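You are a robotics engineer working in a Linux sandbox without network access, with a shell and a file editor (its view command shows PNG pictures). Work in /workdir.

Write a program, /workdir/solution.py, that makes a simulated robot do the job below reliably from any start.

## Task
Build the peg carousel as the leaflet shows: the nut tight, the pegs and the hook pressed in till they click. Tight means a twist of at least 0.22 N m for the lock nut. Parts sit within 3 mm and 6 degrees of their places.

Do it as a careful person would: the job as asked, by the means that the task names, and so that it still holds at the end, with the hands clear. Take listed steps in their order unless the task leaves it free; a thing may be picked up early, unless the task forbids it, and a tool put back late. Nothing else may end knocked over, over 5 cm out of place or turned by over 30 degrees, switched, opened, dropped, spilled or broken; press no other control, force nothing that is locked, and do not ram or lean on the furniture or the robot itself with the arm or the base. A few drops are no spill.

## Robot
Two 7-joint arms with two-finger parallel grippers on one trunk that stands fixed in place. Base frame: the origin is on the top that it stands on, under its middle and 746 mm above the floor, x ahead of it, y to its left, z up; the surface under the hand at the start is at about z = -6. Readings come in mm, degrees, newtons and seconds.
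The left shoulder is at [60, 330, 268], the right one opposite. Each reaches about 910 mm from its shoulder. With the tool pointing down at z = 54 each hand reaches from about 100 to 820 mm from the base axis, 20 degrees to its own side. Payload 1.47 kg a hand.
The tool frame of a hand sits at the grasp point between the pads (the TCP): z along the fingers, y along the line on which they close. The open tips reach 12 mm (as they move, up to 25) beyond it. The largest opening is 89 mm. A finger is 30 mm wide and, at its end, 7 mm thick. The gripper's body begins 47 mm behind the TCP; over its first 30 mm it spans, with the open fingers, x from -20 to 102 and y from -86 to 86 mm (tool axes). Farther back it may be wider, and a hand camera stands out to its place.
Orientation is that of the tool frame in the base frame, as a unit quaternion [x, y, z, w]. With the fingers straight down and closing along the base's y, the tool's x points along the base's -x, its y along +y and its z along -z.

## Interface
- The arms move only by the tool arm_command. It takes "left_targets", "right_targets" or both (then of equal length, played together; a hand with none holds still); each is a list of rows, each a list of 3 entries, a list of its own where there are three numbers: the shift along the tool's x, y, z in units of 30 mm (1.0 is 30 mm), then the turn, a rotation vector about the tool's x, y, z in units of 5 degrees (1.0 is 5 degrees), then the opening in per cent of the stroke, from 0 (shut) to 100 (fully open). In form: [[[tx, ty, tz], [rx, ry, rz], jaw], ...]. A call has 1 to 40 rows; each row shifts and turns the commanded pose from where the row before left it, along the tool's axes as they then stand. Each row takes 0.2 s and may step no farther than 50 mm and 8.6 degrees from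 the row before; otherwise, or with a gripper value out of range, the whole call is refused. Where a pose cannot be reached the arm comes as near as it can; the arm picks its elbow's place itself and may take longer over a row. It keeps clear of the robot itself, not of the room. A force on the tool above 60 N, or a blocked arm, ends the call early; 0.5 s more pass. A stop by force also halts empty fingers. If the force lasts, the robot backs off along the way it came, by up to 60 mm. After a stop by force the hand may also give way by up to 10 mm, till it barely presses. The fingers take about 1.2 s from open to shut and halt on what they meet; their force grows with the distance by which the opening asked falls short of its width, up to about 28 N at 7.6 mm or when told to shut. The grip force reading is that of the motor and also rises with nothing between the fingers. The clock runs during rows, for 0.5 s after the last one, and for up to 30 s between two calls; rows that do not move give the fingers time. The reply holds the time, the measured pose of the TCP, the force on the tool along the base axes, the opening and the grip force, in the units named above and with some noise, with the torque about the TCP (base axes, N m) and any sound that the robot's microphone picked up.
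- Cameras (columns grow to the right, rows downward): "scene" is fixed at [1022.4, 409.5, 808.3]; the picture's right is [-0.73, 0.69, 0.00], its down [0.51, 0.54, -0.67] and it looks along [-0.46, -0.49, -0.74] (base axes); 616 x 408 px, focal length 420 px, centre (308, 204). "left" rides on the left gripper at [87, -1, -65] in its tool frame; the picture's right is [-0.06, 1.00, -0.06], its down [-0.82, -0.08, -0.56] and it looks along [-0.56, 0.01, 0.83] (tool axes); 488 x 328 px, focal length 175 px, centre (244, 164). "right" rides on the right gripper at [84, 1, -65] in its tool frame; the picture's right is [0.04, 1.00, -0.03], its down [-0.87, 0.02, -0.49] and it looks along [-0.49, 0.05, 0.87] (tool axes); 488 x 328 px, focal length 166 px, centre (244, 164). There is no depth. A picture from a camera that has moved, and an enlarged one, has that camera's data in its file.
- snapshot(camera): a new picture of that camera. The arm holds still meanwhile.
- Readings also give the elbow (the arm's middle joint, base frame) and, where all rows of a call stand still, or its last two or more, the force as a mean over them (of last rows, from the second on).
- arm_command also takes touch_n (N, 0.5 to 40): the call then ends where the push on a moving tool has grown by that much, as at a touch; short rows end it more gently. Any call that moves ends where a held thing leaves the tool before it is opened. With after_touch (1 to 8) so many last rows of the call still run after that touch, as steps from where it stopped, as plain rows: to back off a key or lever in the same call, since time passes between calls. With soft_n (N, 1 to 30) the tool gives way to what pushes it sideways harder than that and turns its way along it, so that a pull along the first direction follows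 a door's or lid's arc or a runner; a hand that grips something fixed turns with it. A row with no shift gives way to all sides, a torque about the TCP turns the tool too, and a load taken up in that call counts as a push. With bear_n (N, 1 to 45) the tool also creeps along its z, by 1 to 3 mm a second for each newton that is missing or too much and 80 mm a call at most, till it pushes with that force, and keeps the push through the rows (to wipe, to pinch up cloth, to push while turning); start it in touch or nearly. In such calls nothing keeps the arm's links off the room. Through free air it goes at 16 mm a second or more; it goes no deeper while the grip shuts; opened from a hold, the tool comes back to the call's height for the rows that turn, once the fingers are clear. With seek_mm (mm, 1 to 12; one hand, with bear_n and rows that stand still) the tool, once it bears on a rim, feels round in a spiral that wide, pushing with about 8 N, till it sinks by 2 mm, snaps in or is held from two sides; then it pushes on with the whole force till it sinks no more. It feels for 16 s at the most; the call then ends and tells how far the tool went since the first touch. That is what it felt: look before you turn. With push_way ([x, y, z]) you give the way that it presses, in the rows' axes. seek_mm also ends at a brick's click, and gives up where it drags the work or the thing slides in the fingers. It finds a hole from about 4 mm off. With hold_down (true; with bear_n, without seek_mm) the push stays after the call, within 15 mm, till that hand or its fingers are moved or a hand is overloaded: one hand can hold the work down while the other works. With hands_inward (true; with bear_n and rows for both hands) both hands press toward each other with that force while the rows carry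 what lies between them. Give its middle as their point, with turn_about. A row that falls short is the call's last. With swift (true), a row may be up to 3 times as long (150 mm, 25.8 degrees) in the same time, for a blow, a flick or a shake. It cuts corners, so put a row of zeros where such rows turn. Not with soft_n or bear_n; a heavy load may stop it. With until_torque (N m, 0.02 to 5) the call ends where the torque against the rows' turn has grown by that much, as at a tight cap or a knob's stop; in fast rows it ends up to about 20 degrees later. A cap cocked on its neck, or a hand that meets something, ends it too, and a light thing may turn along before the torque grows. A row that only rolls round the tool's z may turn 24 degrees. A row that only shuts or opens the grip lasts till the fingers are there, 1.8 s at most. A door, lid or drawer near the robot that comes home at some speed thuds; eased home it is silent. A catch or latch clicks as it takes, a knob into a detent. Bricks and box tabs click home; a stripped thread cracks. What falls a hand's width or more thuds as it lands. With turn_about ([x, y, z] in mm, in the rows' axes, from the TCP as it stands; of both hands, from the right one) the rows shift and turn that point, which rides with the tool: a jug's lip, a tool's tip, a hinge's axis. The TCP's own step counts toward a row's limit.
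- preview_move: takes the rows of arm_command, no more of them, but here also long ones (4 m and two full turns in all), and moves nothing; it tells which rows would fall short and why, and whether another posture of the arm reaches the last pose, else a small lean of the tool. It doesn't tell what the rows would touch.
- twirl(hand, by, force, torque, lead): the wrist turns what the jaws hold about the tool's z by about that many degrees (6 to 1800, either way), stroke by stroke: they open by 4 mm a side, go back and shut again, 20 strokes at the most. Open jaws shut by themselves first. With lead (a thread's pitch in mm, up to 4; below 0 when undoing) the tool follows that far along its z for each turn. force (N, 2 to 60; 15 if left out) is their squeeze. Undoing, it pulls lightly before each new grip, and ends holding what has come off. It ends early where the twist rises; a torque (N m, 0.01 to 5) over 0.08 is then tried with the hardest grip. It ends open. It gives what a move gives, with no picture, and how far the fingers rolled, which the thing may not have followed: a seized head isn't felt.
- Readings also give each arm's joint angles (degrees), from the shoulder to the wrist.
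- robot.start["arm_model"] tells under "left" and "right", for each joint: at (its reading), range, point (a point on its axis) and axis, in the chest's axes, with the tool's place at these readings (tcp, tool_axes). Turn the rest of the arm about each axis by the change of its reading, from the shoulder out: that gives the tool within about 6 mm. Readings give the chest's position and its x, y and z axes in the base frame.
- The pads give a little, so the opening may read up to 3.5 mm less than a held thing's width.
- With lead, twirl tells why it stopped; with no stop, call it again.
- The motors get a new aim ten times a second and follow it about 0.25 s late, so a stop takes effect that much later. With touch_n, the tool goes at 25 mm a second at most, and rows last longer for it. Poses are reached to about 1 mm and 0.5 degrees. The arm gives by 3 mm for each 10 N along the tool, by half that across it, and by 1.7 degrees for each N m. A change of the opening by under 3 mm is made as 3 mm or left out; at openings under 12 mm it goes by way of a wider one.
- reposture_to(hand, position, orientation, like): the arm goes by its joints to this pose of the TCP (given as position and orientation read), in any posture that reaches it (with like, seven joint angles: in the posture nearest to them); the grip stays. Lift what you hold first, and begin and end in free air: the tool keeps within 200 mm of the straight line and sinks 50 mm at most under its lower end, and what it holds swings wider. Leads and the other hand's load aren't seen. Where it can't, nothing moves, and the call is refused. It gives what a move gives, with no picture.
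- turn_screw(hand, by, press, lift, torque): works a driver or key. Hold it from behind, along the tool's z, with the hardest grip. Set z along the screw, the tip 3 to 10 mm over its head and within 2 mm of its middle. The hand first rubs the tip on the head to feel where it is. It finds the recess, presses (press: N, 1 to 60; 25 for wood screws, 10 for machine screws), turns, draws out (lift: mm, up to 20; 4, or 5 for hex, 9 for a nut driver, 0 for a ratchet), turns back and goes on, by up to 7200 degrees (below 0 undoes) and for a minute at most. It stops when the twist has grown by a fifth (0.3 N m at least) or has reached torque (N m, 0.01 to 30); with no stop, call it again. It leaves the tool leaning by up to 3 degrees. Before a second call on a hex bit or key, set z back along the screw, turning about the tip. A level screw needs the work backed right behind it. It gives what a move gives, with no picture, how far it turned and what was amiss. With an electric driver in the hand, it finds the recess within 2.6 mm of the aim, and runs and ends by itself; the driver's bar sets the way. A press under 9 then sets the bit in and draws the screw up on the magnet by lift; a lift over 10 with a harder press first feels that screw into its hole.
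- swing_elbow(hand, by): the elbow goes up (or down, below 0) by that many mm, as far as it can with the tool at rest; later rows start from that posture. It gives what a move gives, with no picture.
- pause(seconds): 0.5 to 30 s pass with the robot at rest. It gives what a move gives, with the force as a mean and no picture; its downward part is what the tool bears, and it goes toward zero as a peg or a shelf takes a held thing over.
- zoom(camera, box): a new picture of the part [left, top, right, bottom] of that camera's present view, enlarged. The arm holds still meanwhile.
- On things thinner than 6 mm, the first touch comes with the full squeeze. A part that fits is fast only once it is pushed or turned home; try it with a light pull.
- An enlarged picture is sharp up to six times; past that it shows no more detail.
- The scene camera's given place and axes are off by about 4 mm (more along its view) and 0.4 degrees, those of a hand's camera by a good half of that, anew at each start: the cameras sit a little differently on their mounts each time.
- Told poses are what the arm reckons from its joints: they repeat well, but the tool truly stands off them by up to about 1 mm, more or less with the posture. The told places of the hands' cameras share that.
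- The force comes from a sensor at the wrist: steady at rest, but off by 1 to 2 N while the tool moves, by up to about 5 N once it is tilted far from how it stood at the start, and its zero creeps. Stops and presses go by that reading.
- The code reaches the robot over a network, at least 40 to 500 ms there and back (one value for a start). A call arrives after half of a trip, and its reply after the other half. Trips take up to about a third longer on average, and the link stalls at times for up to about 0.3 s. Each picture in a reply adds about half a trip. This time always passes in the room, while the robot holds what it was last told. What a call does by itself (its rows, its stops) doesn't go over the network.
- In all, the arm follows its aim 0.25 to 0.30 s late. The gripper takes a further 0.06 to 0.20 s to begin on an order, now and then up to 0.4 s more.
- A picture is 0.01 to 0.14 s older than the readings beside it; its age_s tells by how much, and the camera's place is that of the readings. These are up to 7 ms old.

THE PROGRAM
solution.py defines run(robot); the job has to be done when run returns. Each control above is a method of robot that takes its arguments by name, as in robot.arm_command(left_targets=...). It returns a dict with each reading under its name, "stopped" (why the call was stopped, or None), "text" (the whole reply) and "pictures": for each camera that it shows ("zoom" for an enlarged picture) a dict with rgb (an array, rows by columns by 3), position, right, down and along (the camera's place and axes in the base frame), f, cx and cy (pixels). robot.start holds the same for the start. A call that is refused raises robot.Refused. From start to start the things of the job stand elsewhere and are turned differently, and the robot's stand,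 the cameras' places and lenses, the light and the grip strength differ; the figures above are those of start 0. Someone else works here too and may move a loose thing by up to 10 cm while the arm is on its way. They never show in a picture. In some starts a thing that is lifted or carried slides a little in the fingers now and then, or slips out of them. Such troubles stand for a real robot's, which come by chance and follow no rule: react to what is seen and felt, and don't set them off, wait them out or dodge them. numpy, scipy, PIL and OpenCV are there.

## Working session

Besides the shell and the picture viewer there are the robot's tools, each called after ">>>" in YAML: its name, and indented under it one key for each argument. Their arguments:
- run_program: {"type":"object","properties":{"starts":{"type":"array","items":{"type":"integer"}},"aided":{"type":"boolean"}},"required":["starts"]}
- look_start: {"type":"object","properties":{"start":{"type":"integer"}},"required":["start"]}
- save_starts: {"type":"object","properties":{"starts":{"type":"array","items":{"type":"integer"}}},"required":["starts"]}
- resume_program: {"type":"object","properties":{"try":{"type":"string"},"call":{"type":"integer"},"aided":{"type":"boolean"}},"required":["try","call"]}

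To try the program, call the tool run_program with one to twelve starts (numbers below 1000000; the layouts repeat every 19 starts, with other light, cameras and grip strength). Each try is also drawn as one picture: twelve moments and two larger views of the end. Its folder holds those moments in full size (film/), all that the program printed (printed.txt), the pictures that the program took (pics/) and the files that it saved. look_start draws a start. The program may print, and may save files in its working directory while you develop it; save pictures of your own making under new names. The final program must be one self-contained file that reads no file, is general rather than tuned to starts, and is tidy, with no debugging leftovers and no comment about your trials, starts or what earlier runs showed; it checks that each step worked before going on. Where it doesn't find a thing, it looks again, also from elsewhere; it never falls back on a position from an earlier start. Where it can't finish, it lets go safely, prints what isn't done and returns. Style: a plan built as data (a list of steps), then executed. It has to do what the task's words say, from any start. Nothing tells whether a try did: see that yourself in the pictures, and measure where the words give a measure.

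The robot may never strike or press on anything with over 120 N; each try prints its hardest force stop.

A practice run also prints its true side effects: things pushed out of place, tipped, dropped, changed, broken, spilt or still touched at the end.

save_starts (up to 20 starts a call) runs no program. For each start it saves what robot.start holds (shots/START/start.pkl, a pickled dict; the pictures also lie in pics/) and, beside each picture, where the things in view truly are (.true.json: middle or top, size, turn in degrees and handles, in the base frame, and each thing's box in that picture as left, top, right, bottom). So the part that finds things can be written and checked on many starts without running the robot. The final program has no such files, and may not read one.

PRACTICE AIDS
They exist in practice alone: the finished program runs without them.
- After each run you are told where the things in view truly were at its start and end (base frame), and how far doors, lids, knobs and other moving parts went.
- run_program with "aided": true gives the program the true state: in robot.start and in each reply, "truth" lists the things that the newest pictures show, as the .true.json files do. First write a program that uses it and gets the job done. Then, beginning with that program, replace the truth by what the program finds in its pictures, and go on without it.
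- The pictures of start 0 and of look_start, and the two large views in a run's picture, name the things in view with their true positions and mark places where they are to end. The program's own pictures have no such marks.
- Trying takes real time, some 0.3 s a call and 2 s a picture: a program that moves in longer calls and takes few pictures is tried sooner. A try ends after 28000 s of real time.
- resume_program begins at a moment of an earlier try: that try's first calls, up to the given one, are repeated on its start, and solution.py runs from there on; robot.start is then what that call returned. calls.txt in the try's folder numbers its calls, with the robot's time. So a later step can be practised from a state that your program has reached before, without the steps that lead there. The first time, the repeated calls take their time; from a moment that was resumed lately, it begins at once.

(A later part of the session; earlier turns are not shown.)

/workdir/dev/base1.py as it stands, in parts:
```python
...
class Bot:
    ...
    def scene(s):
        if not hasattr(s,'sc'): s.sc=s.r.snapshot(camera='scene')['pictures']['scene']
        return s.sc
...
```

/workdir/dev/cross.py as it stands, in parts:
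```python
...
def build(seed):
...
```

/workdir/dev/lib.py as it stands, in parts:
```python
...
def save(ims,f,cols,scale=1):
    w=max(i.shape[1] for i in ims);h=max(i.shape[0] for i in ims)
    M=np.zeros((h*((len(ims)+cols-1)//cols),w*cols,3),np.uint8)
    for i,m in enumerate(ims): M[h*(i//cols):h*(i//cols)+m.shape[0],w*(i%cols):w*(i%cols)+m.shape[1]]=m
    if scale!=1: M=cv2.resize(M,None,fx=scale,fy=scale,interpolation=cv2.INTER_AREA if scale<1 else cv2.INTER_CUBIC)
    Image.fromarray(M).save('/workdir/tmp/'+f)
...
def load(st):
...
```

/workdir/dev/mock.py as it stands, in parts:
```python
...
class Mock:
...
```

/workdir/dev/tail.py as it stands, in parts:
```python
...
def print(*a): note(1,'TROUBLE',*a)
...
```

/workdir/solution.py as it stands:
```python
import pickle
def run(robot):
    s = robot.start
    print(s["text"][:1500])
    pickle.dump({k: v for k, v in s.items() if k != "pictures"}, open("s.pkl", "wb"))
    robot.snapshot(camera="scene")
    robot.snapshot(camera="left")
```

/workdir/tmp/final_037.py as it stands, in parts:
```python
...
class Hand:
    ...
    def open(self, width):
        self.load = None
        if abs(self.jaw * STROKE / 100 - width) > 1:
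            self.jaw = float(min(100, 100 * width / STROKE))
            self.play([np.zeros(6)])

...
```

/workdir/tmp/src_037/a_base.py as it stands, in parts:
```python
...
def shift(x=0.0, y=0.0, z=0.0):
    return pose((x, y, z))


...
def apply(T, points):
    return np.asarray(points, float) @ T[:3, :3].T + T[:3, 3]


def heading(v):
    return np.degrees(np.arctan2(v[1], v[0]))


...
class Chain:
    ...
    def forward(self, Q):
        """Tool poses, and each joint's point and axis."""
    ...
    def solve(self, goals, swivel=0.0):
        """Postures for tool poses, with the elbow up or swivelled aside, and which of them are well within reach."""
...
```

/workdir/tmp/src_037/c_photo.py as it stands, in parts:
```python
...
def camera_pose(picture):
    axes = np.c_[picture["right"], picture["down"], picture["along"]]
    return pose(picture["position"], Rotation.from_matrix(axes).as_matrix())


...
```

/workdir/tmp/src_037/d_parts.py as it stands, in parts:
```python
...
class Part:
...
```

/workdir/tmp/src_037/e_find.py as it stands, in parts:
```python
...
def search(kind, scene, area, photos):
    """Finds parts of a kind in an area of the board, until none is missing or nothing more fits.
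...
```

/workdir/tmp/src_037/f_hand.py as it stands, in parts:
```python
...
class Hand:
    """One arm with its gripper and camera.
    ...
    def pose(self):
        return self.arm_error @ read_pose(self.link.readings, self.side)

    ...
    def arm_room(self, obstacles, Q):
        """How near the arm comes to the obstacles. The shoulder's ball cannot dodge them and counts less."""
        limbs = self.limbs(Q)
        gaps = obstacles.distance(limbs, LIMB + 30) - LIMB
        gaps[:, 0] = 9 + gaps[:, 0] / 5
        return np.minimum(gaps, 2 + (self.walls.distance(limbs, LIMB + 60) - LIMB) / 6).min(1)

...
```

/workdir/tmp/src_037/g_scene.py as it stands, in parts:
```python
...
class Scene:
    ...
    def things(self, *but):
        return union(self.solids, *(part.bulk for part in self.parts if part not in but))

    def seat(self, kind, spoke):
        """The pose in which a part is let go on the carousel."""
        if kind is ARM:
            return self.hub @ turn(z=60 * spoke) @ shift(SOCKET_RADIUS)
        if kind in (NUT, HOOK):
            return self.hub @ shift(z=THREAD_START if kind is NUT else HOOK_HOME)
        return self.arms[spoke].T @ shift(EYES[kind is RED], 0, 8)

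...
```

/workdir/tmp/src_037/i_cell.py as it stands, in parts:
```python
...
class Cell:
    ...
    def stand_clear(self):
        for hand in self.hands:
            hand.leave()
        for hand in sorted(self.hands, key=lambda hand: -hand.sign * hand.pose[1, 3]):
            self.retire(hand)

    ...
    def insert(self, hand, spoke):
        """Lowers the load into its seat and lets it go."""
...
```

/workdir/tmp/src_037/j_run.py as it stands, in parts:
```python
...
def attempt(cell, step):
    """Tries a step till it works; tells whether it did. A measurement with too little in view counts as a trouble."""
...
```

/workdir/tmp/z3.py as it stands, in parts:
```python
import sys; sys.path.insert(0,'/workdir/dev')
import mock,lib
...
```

```bash
cd /workdir && cp tmp/final_037.py solution.py; tail -8 runs/038_start159/calls.txt; ls runs/038_start159/pics; python - <<'E'
import json,glob
from PIL import Image
fs=sorted(glob.glob('runs/037_start159/pics/*zoom.png'),key=lambda f:int(f.split('/')[-1].split('_')[0]))
z=[l.split() for l in open('runs/037_start159/calls.txt') if 'zoom' in l]
print(len(fs),len(z))
sel=[(f,c) for f,c in zip(fs,z) if 815<int(c[0])<890]
M=Image.new('RGB',(1600,4*269))
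for i,(f,c) in enumerate(sel):
    j=json.load(open(f[:-4]+'.json')); print(c[0],j['position'],j['along'])
    M.paste(Image.open(f).resize((400,269)),(400*(i%4),269*(i//4)))
M.save('tmp/a.png')
E
```

```text
843 1415.7 s arm_command
844 1416.5 s arm_command
845 1418.2 s arm_command
846 1421.6 s arm_command
847 1423.7 s arm_command
848 1425.9 s reposture_to
849 1426.0 s snapshot
850 1426.2 s snapshot
908_scene.json
908_scene.png
909_left.json
909_left.png
248 248
819 [714.1, 84.5, 233.6] [-0.2097, -0.3583, -0.9098]
821 [749.8, -160.6, 162.8] [-0.6382, 0.5742, -0.5128]
823 [696.9, 14.3, 285.8] [-0.0958, -0.0545, -0.9939]
825 [764.6, -220.2, 160.2] [-0.6371, 0.5764, -0.5118]
829 [476.5, -112.6, 209.4] [0.4261, 0.2477, -0.8701]
833 [647.3, 125.1, 255.0] [-0.0015, -0.4146, -0.91]
835 [706.4, -12.3, 212.9] [-0.0057, -0.4601, -0.8879]
837 [706.0, -202.6, 155.2] [0.0053, 0.8673, -0.4978]
840 [748.8, -90.7, 169.3] [-0.3884, 0.2923, -0.8739]
859 [497.5, -54.3, 219.4] [-0.3048, -0.128, -0.9438]
861 [368.7, 21.0, 195.6] [0.6162, -0.3597, -0.7007]
864 [447.0, 36.1, 163.4] [0.1139, -0.5667, -0.816]
876 [406.5, 400.2, 235.9] [0.5509, -0.649, -0.5249]
877 [510.1, 282.0, 243.7] [0.0818, 0.271, -0.9592]
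886 [527.5, 203.7, 245.7] [-0.0024, -0.5064, -0.8623]
887 [627.2, -300.0, 324.9] [-0.1936, 0.9, -0.3904]
```

View /workdir/tmp/a.png

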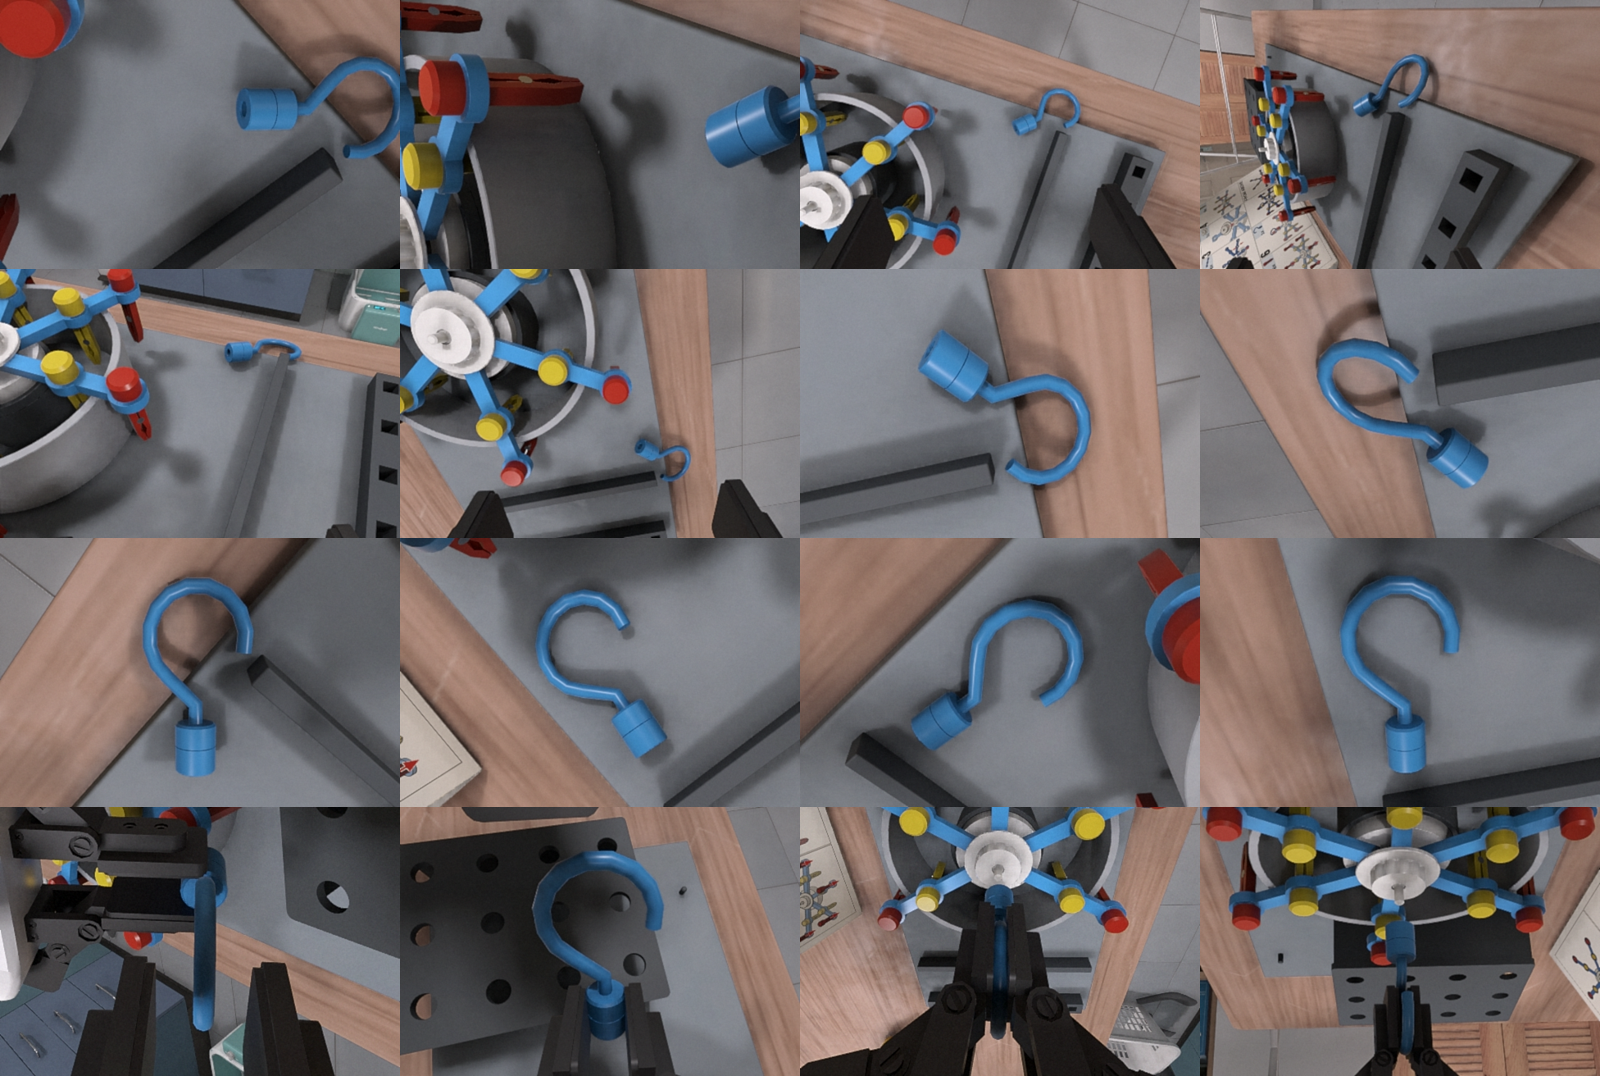

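```bash
cd /workdir; cat > tmp/probe.py <<'E'
import pickle
def run(robot):
    s = robot.start
    print("\n".join(l for l in s["text"].splitlines() if not l.startswith(("left", "chest"))))
    pickle.dump({k: v for k, v in s.items() if k != "pictures"}, open("s.pkl", "wb"))
    robot.snapshot(camera="scene")
    robot.snapshot(camera="left")
E
cp tmp/probe.py solution.py
```

```text
(no output)
```

>>> resume_program:
  try: "037_start159"
  call: 849
  aided: true

```text
start 159: the program ran to its end; ended at 1428 s after 2 calls; force stops 0; side effects: none; picture: runs/039_start159/film.png
truly, at the start (base frame, mm): carousel arm middle [702.0, -79.0, 3.0], turned 134.0 degrees; carousel arm middle [706.0, -209.0, 9.0], turned 176.0 degrees; carousel arm middle [600.0, -139.0, 19.0], turned 99.0 degrees; carousel arm middle [558.0, -145.0, 19.0], turned 99.0 degrees; carousel arm middle [532.0, -28.0, 10.0], turned 30.0 degrees; carousel arm middle [450.0, -210.0, 4.0], turned -100.0 degrees; hanging peg middle [445.0, 337.0, 44.0], turned -6.0 degrees; hanging peg middle [407.0, 283.0, 44.0], turned -106.0 degrees; hanging peg middle [453.0, 290.0, 44.0], turned -69.0 degrees; hanging peg middle [498.0, 297.0, 44.0], turned -160.0 degrees; hanging peg middle [483.0, 392.0, 44.0], turned 66.0 degrees; hanging peg middle [536.0, 351.0, 44.0], turned 29.0 degrees; hanging peg middle [392.0, 377.0, 44.0], turned -6.0 degrees; hanging peg middle [438.0, 385.0, 44.0], turned -42.0 degrees; hanging peg middle [400.0, 330.0, 44.0], turned 108.0 degrees; hanging peg middle [529.0, 399.0, 44.0], turned 45.0 degrees
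truly, at the end (base frame, mm): carousel arm middle [502.0, 39.0, 61.0], turned -122.0 degrees; carousel arm middle [508.0, 165.0, 61.0], turned 118.0 degrees; carousel arm middle [584.0, 159.0, 61.0], turned 53.0 degrees; carousel arm middle [469.0, 108.0, 61.0], turned 173.0 degrees; carousel arm middle [614.0, 96.0, 61.0], turned -3.0 degrees; carousel arm middle [572.0, 34.0, 61.0], turned -66.0 degrees; hanging peg middle [472.0, 108.0, 52.0], turned -10.0 degrees; hanging peg middle [503.0, 41.0, 53.0], turned -48.0 degrees; hanging peg middle [611.0, 96.0, 52.0], turned -37.0 degrees; hanging peg middle [571.0, 37.0, 52.0], turned 154.0 degrees; hanging peg middle [509.0, 162.0, 52.0], turned 83.0 degrees; hanging peg middle [583.0, 157.0, 52.0], turned 15.0 degrees; hanging peg middle [426.0, 113.0, 53.0], turned 0.0 degrees; hanging peg middle [610.0, 194.0, 53.0], turned -95.0 degrees; hanging peg middle [657.0, 93.0, 53.0], turned 119.0 degrees; hanging peg middle [479.0, 2.0, 53.0], turned 60.0 degrees
time: 1428.1
right_position: [703.5, -113.1, 53.4]
right_orientation: [0.823, 0.155, 0.542, 0.066]
right_contact_force: [0.9, -5.3, -5.0]
right_torque: [0.28, -0.49, 0.51]
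right_gripper_width: 0.0
right_gripper_force: 22.2
right_joint angles: [69.0, 74.4, -57.0, 114.4, 3.6, -39.5, 43.9]
right_elbow: [204.9, -75.1, 320.2]
the right forearm leant on something, up to 22 N
stopped (right hand): the held thing left the tool; the commanded pose is now the measured one
```

```bash
cd /workdir; cp tmp/final_037.py solution.py; cat src/a_base.py | sed -n 75,145p; grep -h " split " runs/0[23]*/log.txt | wc -l; grep -H -A2 " split " runs/0[23]*/log.txt | cut -c6-330 | head -40
```

```text
    return np.array(list(product(*axes)), float)


DOWN = turn(y=180)


# ---------------------------------------------------------------- arm kinematics

def read_pose(reply, side):
    return pose(reply[side + "_position"], Rotation.from_quat(reply[side + "_orientation"]).as_matrix())


class Chain:
    """Forward and inverse kinematics of one arm, for many postures at once (radians)."""

    WRIST = 247

    def __init__(self, start, side):
        model, chest = start["arm_model"][side], np.array(start["chest axes"])
        self.zero = np.radians(model["at"])
        self.low, self.high = np.radians(model["range"]).T
        self.points = np.array(model["point"]) @ chest + start["chest position"]
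        self.axes = np.array(model["axis"]) @ chest
        self.axes /= norm(self.axes, axis=1)[:, None]
        self.cross = [np.cross(np.eye(3), axis) for axis in self.axes]
        self.tool = read_pose(start, side)

    def forward(self, Q):
        """Tool poses, and each joint's point and axis."""
        T = np.tile(np.eye(4), (len(Q), 1, 1))
        R, t = T[:, :3, :3], T[:, :3, 3]
        points, axes = np.zeros((2, len(Q), 7, 3))
        for j, K in enumerate(self.cross):
            points[:, j], axes[:, j] = R @ self.points[j] + t, R @ self.axes[j]
            a = (Q[:, j] - self.zero[j])[:, None, None]
            R = R @ (np.eye(3) + np.sin(a) * K + (1 - np.cos(a)) * (K @ K))
            t = points[:, j] - R @ self.points[j]
        T[:, :3, :3], T[:, :3, 3] = R, t
        return T @ self.tool, points, axes

    def solve(self, goals, swivel=0.0):
        """Postures for tool poses, with the elbow up or swivelled aside, and which of them are well within reach."""
        goals = np.reshape(goals, (-1, 4, 4))
        if len(goals) == 0:
            return np.zeros((0, 7)), np.zeros(0, bool)
        wrist = goals[:, :3, 3] - self.WRIST * goals[:, :3, 2] - self.points[0]
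        Q = np.tile(np.radians([0, 10, 0, 80, 0, 70, 0]), (len(goals), 1))
        Q[:, 0] = np.arctan2(wrist[:, 1], wrist[:, 0]) * self.axes[0, 2]
        rest = self.forward(Q)[0][:, :3, :3].transpose(0, 2, 1) @ goals[:, :3, :3]
        Q[:, 6] = np.arctan2(rest[:, 1, 0] - rest[:, 0, 1], rest[:, 0, 0] + rest[:, 1, 1])
        Q[:, 6] *= np.sign(self.axes[6] @ self.tool[:3, 2])
        return self.descend(Q, goals, swivel, 22)

    def follow(self, joints, goals):
        """The postures in which straight moves from one posture to these tool poses end."""
        return self.descend(np.tile(joints, (len(goals), 1)), np.asarray(goals), 0, 0)[0]

    def descend(self, Q, goals, swivel, easing):
        """Steps postures toward tool poses; so many of the first steps also ease the elbow toward its swivel."""
        for i in range(30):
            T, points, axes = self.forward(Q)
            spin = Rotation.from_matrix(goals[:, :3, :3] @ T[:, :3, :3].transpose(0, 2, 1)).as_rotvec()
            error = np.c_[(goals[:, :3, 3] - T[:, :3, 3]) / 300, spin]
            J = np.concatenate([np.cross(axes, T[:, None, :3, 3] - points) / 300, axes], 2)
            ease = ((0, 0, swivel, 0, 0, 0, 0) - Q) * (0, 0, 0.3, 0, 0.05, 0, 0) * (i < easing)
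            left = error - np.einsum("njk,nj->nk", J, ease)
            step = ease + (J @ np.linalg.solve(J.transpose(0, 2, 1) @ J + 2e-3 * np.eye(6), left[..., None]))[..., 0]
            Q += step / np.maximum(1, np.abs(step).max(1) / 0.3)[:, None]
            Q[:, 6] = wrap(Q[:, 6], 2 * np.pi)
            Q[:, :6] = np.clip(Q[:, :6], self.low[:6] + np.radians([8, 8, 8, 25, 8, 8]), self.high[:6] - np.radians(8))
        return Q, (norm(error, axis=1) < 0.003) & (np.abs(Q[:, 6]) < self.high[6] - np.radians(15))
78
020_start40/log.txt:1828  979   split [31.8 -0.20 15.5 134.8 91.1 -16.1 -96.7] [41.4 17.9 -0.00 95.1 -0.04 66.9 -126.3] [504.4 -57.6 222.1] [487.1 123.7 260.6] [481.7 41.3 221.2]
020_start40/log.txt:1828  980   split [31.8 -0.20 15.5 134.8 91.1 -16.1 -96.7] [36.6 8.87 7.75 114.9 45.5 25.4 -111.5] [504.4 -57.6 222.1] [513.2 62.4 256.3] [487.1 123.7 260.6]
020_start40/log.txt-1830  981       repost r 0  [513.6 61.9 256.4] F [-0.50 0.40 -0.90] Tz -0.10 w 19.60 J [31, 4, 14, 125, 66, 4, -102]  
020_start40/log.txt-1831  982       repost r 0  [488.1 123.2 261.1] F [0.00 0.50 -0.60] Tz -0.04 w 19.60 J [31, 9, 13, 115, 44, 25, -110]  

020_start41/log.txt:1619  718   split [10.6 15.7 0.70 112.2 -0.30 52.1 10.8] [4.12 71.0 4.80 35.3 34.3 113.4 137.5] [574.0 227.6 140.4] [612.2 164.2 111.6] [599.5 117.9 108.4]
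020_start41/log.txt-1622  719       repost l 0  [612.1 163.9 111.8] F [0.40 0.00 -0.30] Tz -0.02 w 6.50 J [8, 43, 1, 73, 17, 83, 73]  
020_start41/log.txt-1625  720       repost l 0  [599.1 117.9 108.7] F [0.90 0.80 -0.40] Tz 0.00 w 6.50 J [4, 71, 4, 34, 34, 114, 137]  

020_start44/log.txt: 545  275   split [52.5 27.8 4.90 111.0 141.7 35.3 132.3] [41.7 31.4 0.03 85.9 0.25 62.7 -62.7] [383.9 -265.6 155.9] [387.8 -250.5 179.8] [517.6 -78.9 156.0]
020_start44/log.txt: 546  276   split [52.5 27.8 4.90 111.0 141.7 35.3 132.3] [47.1 29.6 2.46 98.4 71.0 49.0 34.8] [383.9 -265.6 155.9] [383.3 -278.1 186.0] [387.8 -250.5 179.8]
020_start44/log.txt- 548  277       repost l 0  [384.1 -278.5 186.1] F [-0.10 -1.10 -0.90] Tz 0.00 w 12.10 J [48, 29, 5, 104, 106, 41, 83]  
020_start44/log.txt- 551  278       repost l 0  [386.4 -257.5 183.1] F [0.00 -1.10 -0.40] Tz -0.01 w 0.00 J [48, 29, 1, 98, 71, 46, 46] stopped (left hand): the held thing left the tool; the commanded pose is now the measured one {'heard': 'thud'}

020_start44/log.txt:1551  601   split [30.8 41.7 3.90 60.1 -7.10 76.2 -119.2] [3.12 57.8 8.14 57.6 64.3 97.4 30.1] [631.1 -21.2 215.1] [599.0 -9.23 163.1] [635.0 14.8 216.0]
020_start44/log.txt:1551  602   split [30.8 41.7 3.90 60.1 -7.10 76.2 -119.2] [17.0 49.7 6.02 58.8 28.6 86.8 -44.6] [631.1 -21.2 215.1] [610.3 -10.5 174.2] [599.0 -9.23 163.1]
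020_start44/log.txt-1554  603       repost l 0  [610.3 -10.8 174.3] F [-0.30 -0.90 -0.10] Tz -0.03 w 7.90 J [23, 45, 6, 59, 9, 81, -81]  
020_start44/log.txt-1557  604       repost l 0  [598.7 -10.3 163.6] F [-0.20 -1.40 -1.00] Tz -0.08 w 7.90 J [17, 49, 6, 59, 28, 86, -44]  

020_start44/log.txt:2644 1108   split [8.50 58.7 1.00 40.7 19.6 90.0 116.3] [55.9 56.9 -2.86 52.4 -15.0 46.4 -16.8] [703.5 142.9 154.9] [681.4 -61.7 135.1] [553.6 -294.7 156.0]
020_start44/log.txt:2645 1109   split [8.50 58.7 1.00 40.7 19.6 90.0 116.3] [32.2 57.8 -0.93 46.6 2.32 68.2 49.7] [703.5 142.9 154.9] [701.7 45.1 138.9] [681.4 -61.7 135.1]
020_start44/log.txt-2647 1110       repost l 0  [701.6 44.1 138.4] F [0.20 -0.80 -0.70] Tz -0.01 w 17.60 J [19, 59, 3, 42, 8, 79, 84]  
020_start44/log.txt-2649 1111       repost l 0  [681.9 -62.5 135.7] F [0.10 -0.10 -0.50] Tz 0.01 w 17.60 J [31, 58, 0, 45, 1, 68, 50]  
020_start44/log.txt:2650 1112   split [31.7 58.3 0.30 45.5 1.20 68.8 50.0] [55.9 56.9 -2.86 52.4 -15.0 46.4 -16.8] [681.9 -62.0 135.7] [634.9 -178.1 142.3] [553.6 -294.7 156.0]
020_start44/log.txt-2652 1113       repost l 0  [634.1 -179.2 143.3] F [-0.30 -0.30 -0.50] Tz 0.03 w 17.60 J [43, 57, -1, 48, -7, 57, 17]  
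020_start44/log.txt-2655 1114       repost l 0  [553.5 -294.6 156.0] F [0.50 -0.30 -0.70] Tz 0.02 w 17.60 J [55, 57, -2, 51, -15, 46, -16]  

020_start44/log.txt:2780 1200   split [8.40 26.3 -1.90 82.1 -5.00 87.7 73.0] [20.3 15.4 12.4 135.4 -14.7 -29.6 -34.1] [589.9 -289.8 216.1] [654.8 -128.7 163.5] [547.9 37.7 216.0]
020_start44/log.txt-2783 1201       repost r 0  [654.6 -128.3 163.0] F [0.90 0.00 1.00] Tz 0.03 w 18.00 J [13, 21, 5, 108, -10, 29, 19]  
020_start44/log.txt-2786 1202       repost r 0  [547.5 38.6 216.0] F [1.30 0.20 0.60] Tz 0.13 w 18.00 J [21, 15, 11, 135, -14, -29, -33]  

020_start47/log.txt:1245  638   split [-13.4 25.0 4.30 111.4 52.6 85.7 84.7] [-2.77 49.7 4.59 66.9 42.2 95.7 -107.9] [509.5 -208.1 154.2] [573.6 -182.1 158.9] [619.9 -150.2 154.3]
020_start47/log.txt-1248  639       repost r 0  [574.0 -182.1 158.6] F [-0.10 0.90 0.40] Tz 0.03 w 19.20 J [-8, 37, 5, 88, 47, 90, -11]  
020_start47/log.txt-1251  640       repost r 0  [620.2 -150.0 154.7] F [-0.20 0.70 0.00] Tz 0.02 w 19.20 J [-3, 49, 5, 66, 42, 95, -107]  

020_start53/log.txt:1589  762   split [3.30 21.3 -1.60 99.5 -6.20 76.2 71.7] [-20.2 41.9 4.35 94.8 57.1 103.4 -117.5] [551.0 339.1 156.7] [504.3 278.4 115.5] [541.5 244.5 157.7]
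020_start53/log.txt-1594  763       repost l 0  [504.6 278.5 116.0] F [-5.20 -1.30 -0.10] Tz 0.29 w 18.00 J [-8, 31, 1, 97, 25, 89, -22]  
020_start53/log.txt-1598  764       repost l 0  [541.9 244.6 157.6] F [-7.40 -1.00 0.20] Tz 1.01 w 18.00 J [-20, 42, 4, 94, 57, 103, -117]  

025_start57/log.txt: 545  203   split [-7.60 14.7 0.20 110.9 -1.20 54.3 -3.30] [-18.8 34.6 4.27 115.4 75.6 95.6 -40.3] [580.9 -401.5 155.6] [498.9 -279.5 93.8] [530.3 -199.4 155.9]
```

```bash
cd /workdir && python - <<'E'
import glob,re,numpy as np
rows=[]
for f in sorted(glob.glob('runs/0[23]*/log.txt')):
    last={}
    for l in open(f):
        m=re.search(r'^\s*\d+\s+(\d+)\s+(repost|arm_co) ([lr]) .*?\[([^\]]*)\] F .* J \[([^\]]*)\](.*)',l)
        if m:
            J=np.array(m[5].split(','),int)
            if m[2]=='repost' and m[3] in last: rows.append((f.split('/')[1],int(m[1]),m[3],J,last[m[3]],m[4],m[6].strip()[:70]))
            last[m[3]]=J
J=np.array([r[3] for r in rows]); print(len(J))
print('J6',np.histogram(J[:,5],[-180,-80,-60,-50,-40,-30,-20,-10,0,10,25,120,135,180]))
print('J3',np.histogram(np.abs(J[:,2]),[0,10,20,30,40,50,60,90,360]))
print('J5',np.histogram(np.abs(J[:,4]),[0,30,60,90,120,150,180,360]))
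for r in rows:
    if abs(r[3][2])>45 or r[3][5]<-45 or 'leant' in r[6]: print(r[0],r[1],r[2],r[4].tolist(),'->',r[3].tolist(),r[5],r[6])
E
ls -d runs/030*
```

```text
12668
J6 (array([    0,     4,     0,     4,     7,     9,     3,     2,   178,
          52, 12396,    13,     0]), array([-180,  -80,  -60,  -50,  -40,  -30,  -20,  -10,    0,   10,   25,
        120,  135,  180]))
J3 (array([12202,   207,   234,    21,     4,     0,     0,     0]), array([  0,  10,  20,  30,  40,  50,  60,  90, 360]))
J5 (array([8138, 4159,  306,   55,   10,    0,    0]), array([  0,  30,  60,  90, 120, 150, 180, 360]))
020_start40 1222 l [-26, 63, 89, 85, -63, 91, 29] -> [-29, 28, 1, 64, 29, 110, 54] 566.9 452.7 335.7 {'the left upper arm leant on something, up to 19 N': '', 'hardest pre
020_start51 35 l [1, -43, -22, 150, -6, 68, 106] -> [-39, 42, 47, 73, -17, 95, 36] 596.5 380.1 191.8 
025_start58 616 r [-12, 29, 2, 66, 33, 98, 68] -> [59, 43, -17, 120, 16, -50, -13] 583.5 87.9 146.2 
025_start58 1435 r [-12, 29, 1, 66, 34, 99, 68] -> [14, 20, -9, 159, -15, -66, -35] 529.2 -215.8 152.2 
025_start68 300 l [161, -46, -104, 122, 18, -17, -135] -> [5, 13, 0, 89, 37, 83, 76] 572.4 134.6 336.6 {'the left forearm leant on something, up to 11 N': ''}
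027_start58 754 r [-12, 29, 2, 66, 34, 99, 68] -> [14, 20, -8, 159, -15, -66, -35] 530.6 -216.0 152.1 
029_start102 205 r [-4, 28, 2, 106, 31, 38, 94] -> [51, 40, -48, 119, -32, -12, 67] 693.6 -233.6 95.2 
029_start102 224 l [-19, 63, -16, 44, 63, 126, 77] -> [-22, 31, 2, 62, 31, 106, 60] 607.3 397.0 324.3 {'the left upper arm leant on something, up to 49 N': '', 'hardest pre
031_start134 592 r [-12, 28, 1, 68, 34, 98, 66] -> [59, 42, -16, 120, 16, -50, -8] 583.7 87.8 146.2 
031_start134 716 r [-12, 28, 1, 68, 34, 98, 67] -> [14, 20, -9, 159, -15, -66, -35] 529.8 -216.4 152.0 
031_start136 164 l [45, 5, 9, 124, -17, 79, 88] -> [32, -27, -1, 156, 2, 55, -150] 300.5 175.6 145.6 {'the left forearm leant on something, up to 10 N': ''}
031_start136 166 l [32, -27, -1, 156, 2, 55, -150] -> [-4, -13, -2, 123, 26, 74, -104] 461.6 279.8 287.1 {'the left forearm leant on something, up to 5 N': ''}
031_start136 485 l [-13, 51, 3, 62, 44, 121, 31] -> [-15, 17, 1, 73, 35, 105, 68] 566.3 305.3 396.2 {'the left forearm leant on something, up to 7 N': ''}
031_start136 506 l [20, 27, 0, 93, -19, 83, -33] -> [-14, 17, 1, 123, 46, 59, 46] 521.0 309.2 95.5 {'the left forearm leant on something, up to 5 N': ''}
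036_start20 761 r [-13, 30, 2, 65, 33, 99, 67] -> [15, 33, -9, 155, -14, -74, -31] 531.0 -217.5 105.5 
036_start30 821 r [19, 13, 0, 124, -6, 6, 43] -> [34, 17, -2, 142, -5, -50, -2] 545.3 -0.90 221.5 
runs/030_start102
runs/030_start105
runs/030_start107
runs/030_start111
runs/030_start116
```

```bash
cd /workdir && export OMP_NUM_THREADS=1 OPENBLAS_NUM_THREADS=1; cat > tmp/b1.py <<'E'
import sys; sys.path.insert(0,'/workdir/dev')
import cross,lib
from cross import *
import json
run,c=build(1007); Mock(c); sc=c.scene; B=sc.board; print(run,B[:3,3],heading(B[:,0])); P=c.planner
sc.loose=[]
for k in range(6): sc.built[ARM,k]=Part(ARM,sc.seat(ARM,k),racked=True)
for k in range(6):
    for K_ in (YELLOW,RED): sc.built[K_,k]=Part(K_,sc.seat(K_,k),racked=True)
sc.built[NUT,0]=Part(NUT,B@shift(z=8))
fs=sorted(glob.glob('runs/037_start159/pics/*zoom.png'),key=lambda f:int(f.split('/')[-1].split('_')[0]))
z=[int(l.split()[0]) for l in open('runs/037_start159/calls.txt') if 'zoom' in l]
j=json.load(open(fs[z.index(835)][:-4]+'.json')); C=camera_pose(j)
def hit(u,v,h):
    d=C[:3,:3]@[(u*488/400-j['cx'])/j['f'],(v*488/400-j['cy'])/j['f'],1]; return C[:3,3]+d*(h-C[2,3])/d[2]
a,b,t=hit(128,55,14),hit(245,152,10),hit(213,163,10); dz=B[2,3]-64.5
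zz=(b-a)/norm(b-a); xx=t-b; xx-=zz*(xx@zz); xx/=norm(xx)
T=pose(a+(0,0,dz),np.c_[xx,np.cross(zz,xx),zz]); p=Part(HOOK,T); print(apply(inv(B),p.skin).min(0),apply(inv(B),p.middle))
sc.loose=[p]; c.expected=20; c.stand_clear(); lib.VERBOSE=1
_j=Hand.jump
def jump(h,g,q,*a): print('jump',h.side,np.degrees(h.joints).round(),np.degrees(q).round(),h.pose[:3,3].round(),g[:3,3].round()); _j(h,g,q,*a)
Hand.jump=jump
print(np.degrees(c.hands[1].chain.low),np.degrees(c.hands[1].chain.high))
attempt(c,PLAN[37])
E
python tmp/b1.py
```

```text
030_start102 [540.79  99.95  64.22] 98.56264389912317
[-200.08 -170.59  -60.96] [-163.56 -136.49  -53.15]
[-175. -116. -175.   -3. -175.  -95. -175.] [175. 118. 175. 181. 175. 178. 175.]
jump right [-3. 21.  2. 80. 36. 89. 73.] [ 20.  50.   0.  57.   2.  73. -70.] [ 608. -200.  326.] [702. -85. 148.]
jump right [ 20.  50.   0.  57.   2.  73. -70.] [ 2. 45.  6. 76. 46. 63. 73.] [702. -85. 148.] [ 708. -114.  136.]
take hook [-163.56 -136.49  -53.15] right cost 0.41 w 18 34 tilt 4.47 2 1
jump right [ 2. 45.  6. 76. 46. 63. 73.] [24. 52.  1. 60.  4. 68. 65.] [ 708. -114.  136.] [681. -29. 105.]
handover [160.  -0.  70.] [ 0.73  0.23 -0.64] [-0.35 -0.68 -0.64] 0.57
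jump right [25. 51.  1. 54.  4. 75. 66.] [ 64.  41. -10.  86. -64.  27.  60.] [679. -24. 154.] [517. 258. 154.]
jump left [-22.  32.   1.  62.  32. 106.  60.] [-20.  36.   2.  81.  32. 101.  97.] [608. 397. 324.] [564. 345. 184.]
jump right [ 68.  34. -11.  95. -66.  29.  64.] [-3. 21.  2. 80. 36. 89. 73.] [477. 246. 169.] [ 608. -200.  326.]
jump left [-18.  20.   2. 110.  33.  89.  90.] [ 24.  12.  -0. 107.  -0.  61. 123.] [472. 311. 154.] [539. 112. 196.]
lowered -0.5 [0. 0.] [-0.3  0.1 -0.1]
```

```bash
cd /workdir && export OMP_NUM_THREADS=1 OPENBLAS_NUM_THREADS=1; grep -H "leant\|blocked" runs/03[2-9]*/log.txt | cut -c1-330 | head; grep -h "leant" runs/031_start136/log.txt | head -1; cat > tmp/b2.py <<'E'
import sys; sys.path.insert(0,'/workdir/dev')
import cross,lib
from cross import *
run,c=build(1007); h=c.hands[1]; B=c.scene.board
a=np.radians([30.1, 49.1, -3.2, 86.4, 4.5, 3.8, 17.7]); b=np.radians([69.0, 74.4, -57.0, 114.4, 3.6, -39.5, 43.9])
for t in np.arange(0,2.3,.2):
    q=a+t*(b-a); T=h.chain.forward(q[None])[0][0]; Q,ok=h.chain.solve(T)
    print(round(t,1),np.degrees(q).round(),apply(inv(B),T[:3,3]).round(),T[:3,2],h.arm_room(c.scene.things(),q[None]),'mine',np.degrees(Q[0]).round(),h.arm_room(c.scene.things(),Q))
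E
python tmp/b2.py
```

```text
 301  164       repost l 0  [300.5 175.6 145.6] F [-0.40 -0.20 -0.30] Tz 0.00 w 88.80 J [32, -27, -1, 156, 2, 55, -150]  {'the left forearm leant on something, up to 10 N': ''}
0.0 [30. 49. -3. 86.  4.  4. 18.] [-109. -191.   29.] [ 0.59  0.28 -0.76] [12.] mine [28. 49. -2. 86. -2.  4. 23.] [12.]
0.2 [ 38.  54. -14.  92.   4.  -5.  23.] [-140. -172.  -37.] [ 0.63  0.18 -0.76] [12.] mine [ 36.  54. -14.  92.  -7.  -5.  33.] [12.]
0.4 [ 46.  59. -25.  98.   4. -14.  28.] [-176. -154.  -74.] [ 0.69  0.09 -0.72] [12.] mine [ 46.  59. -25.  98.   2. -14.  30.] [12.]
0.6 [ 53.  64. -35. 103.   4. -22.  33.] [-209. -142.  -81.] [ 0.76  0.03 -0.64] [12.] mine [ 51.  63. -30. 103.  15. -23.  20.] [12.]
0.8 [ 61.  69. -46. 109.   4. -31.  39.] [-231. -135.  -59.] [ 0.84  0.02 -0.54] [12.] mine [ 51.  63. -29. 107.  23. -33.   8.] [3.9]
1.0 [ 69.  74. -57. 114.   4. -40.  44.] [-235. -129.  -11.] [ 0.91  0.06 -0.4 ] [-4.61] mine [ 49.  59. -26. 111.  24. -45.  -1.] [12.]
1.2 [ 77.  79. -68. 120.   3. -48.  49.] [-217. -118.   56.] [ 0.96  0.15 -0.26] [-3.05] mine [ 48.  52. -25. 117.  20. -56.  -7.] [12.]
1.4 [ 85.  85. -79. 126.   3. -57.  54.] [-177.  -92.  133.] [ 0.95  0.28 -0.1 ] [-29.77] mine [ 41.  42. -14. 122.  14. -66. -20.] [12.]
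1.6 [ 92.  90. -89. 131.   3. -65.  60.] [-120.  -44.  213.] [0.89 0.45 0.04] [-46.26] mine [ 32.  32.   1. 129.   7. -73. -32.] [12.]
1.8 [ 100.   95. -100.  137.    3.  -74.   65.] [-55.  30. 286.] [0.77 0.62 0.16] [-34.33] mine [ 39.  22.   0. 136.   0. -77. -33.] [12.]
2.0 [ 108.  100. -111.  142.    3.  -83.   70.] [  4. 132. 345.] [0.58 0.77 0.26] [4.33] mine [ 50.  11.  -3. 143.  -6. -79. -36.] [-0.25]
2.2 [ 116.  105. -122.  148.    3.  -91.   75.] [ 47. 255. 385.] [0.34 0.89 0.32] [12.] mine [ 65.  -0.  -8. 151. -12. -80. -40.] [-9.49]
```

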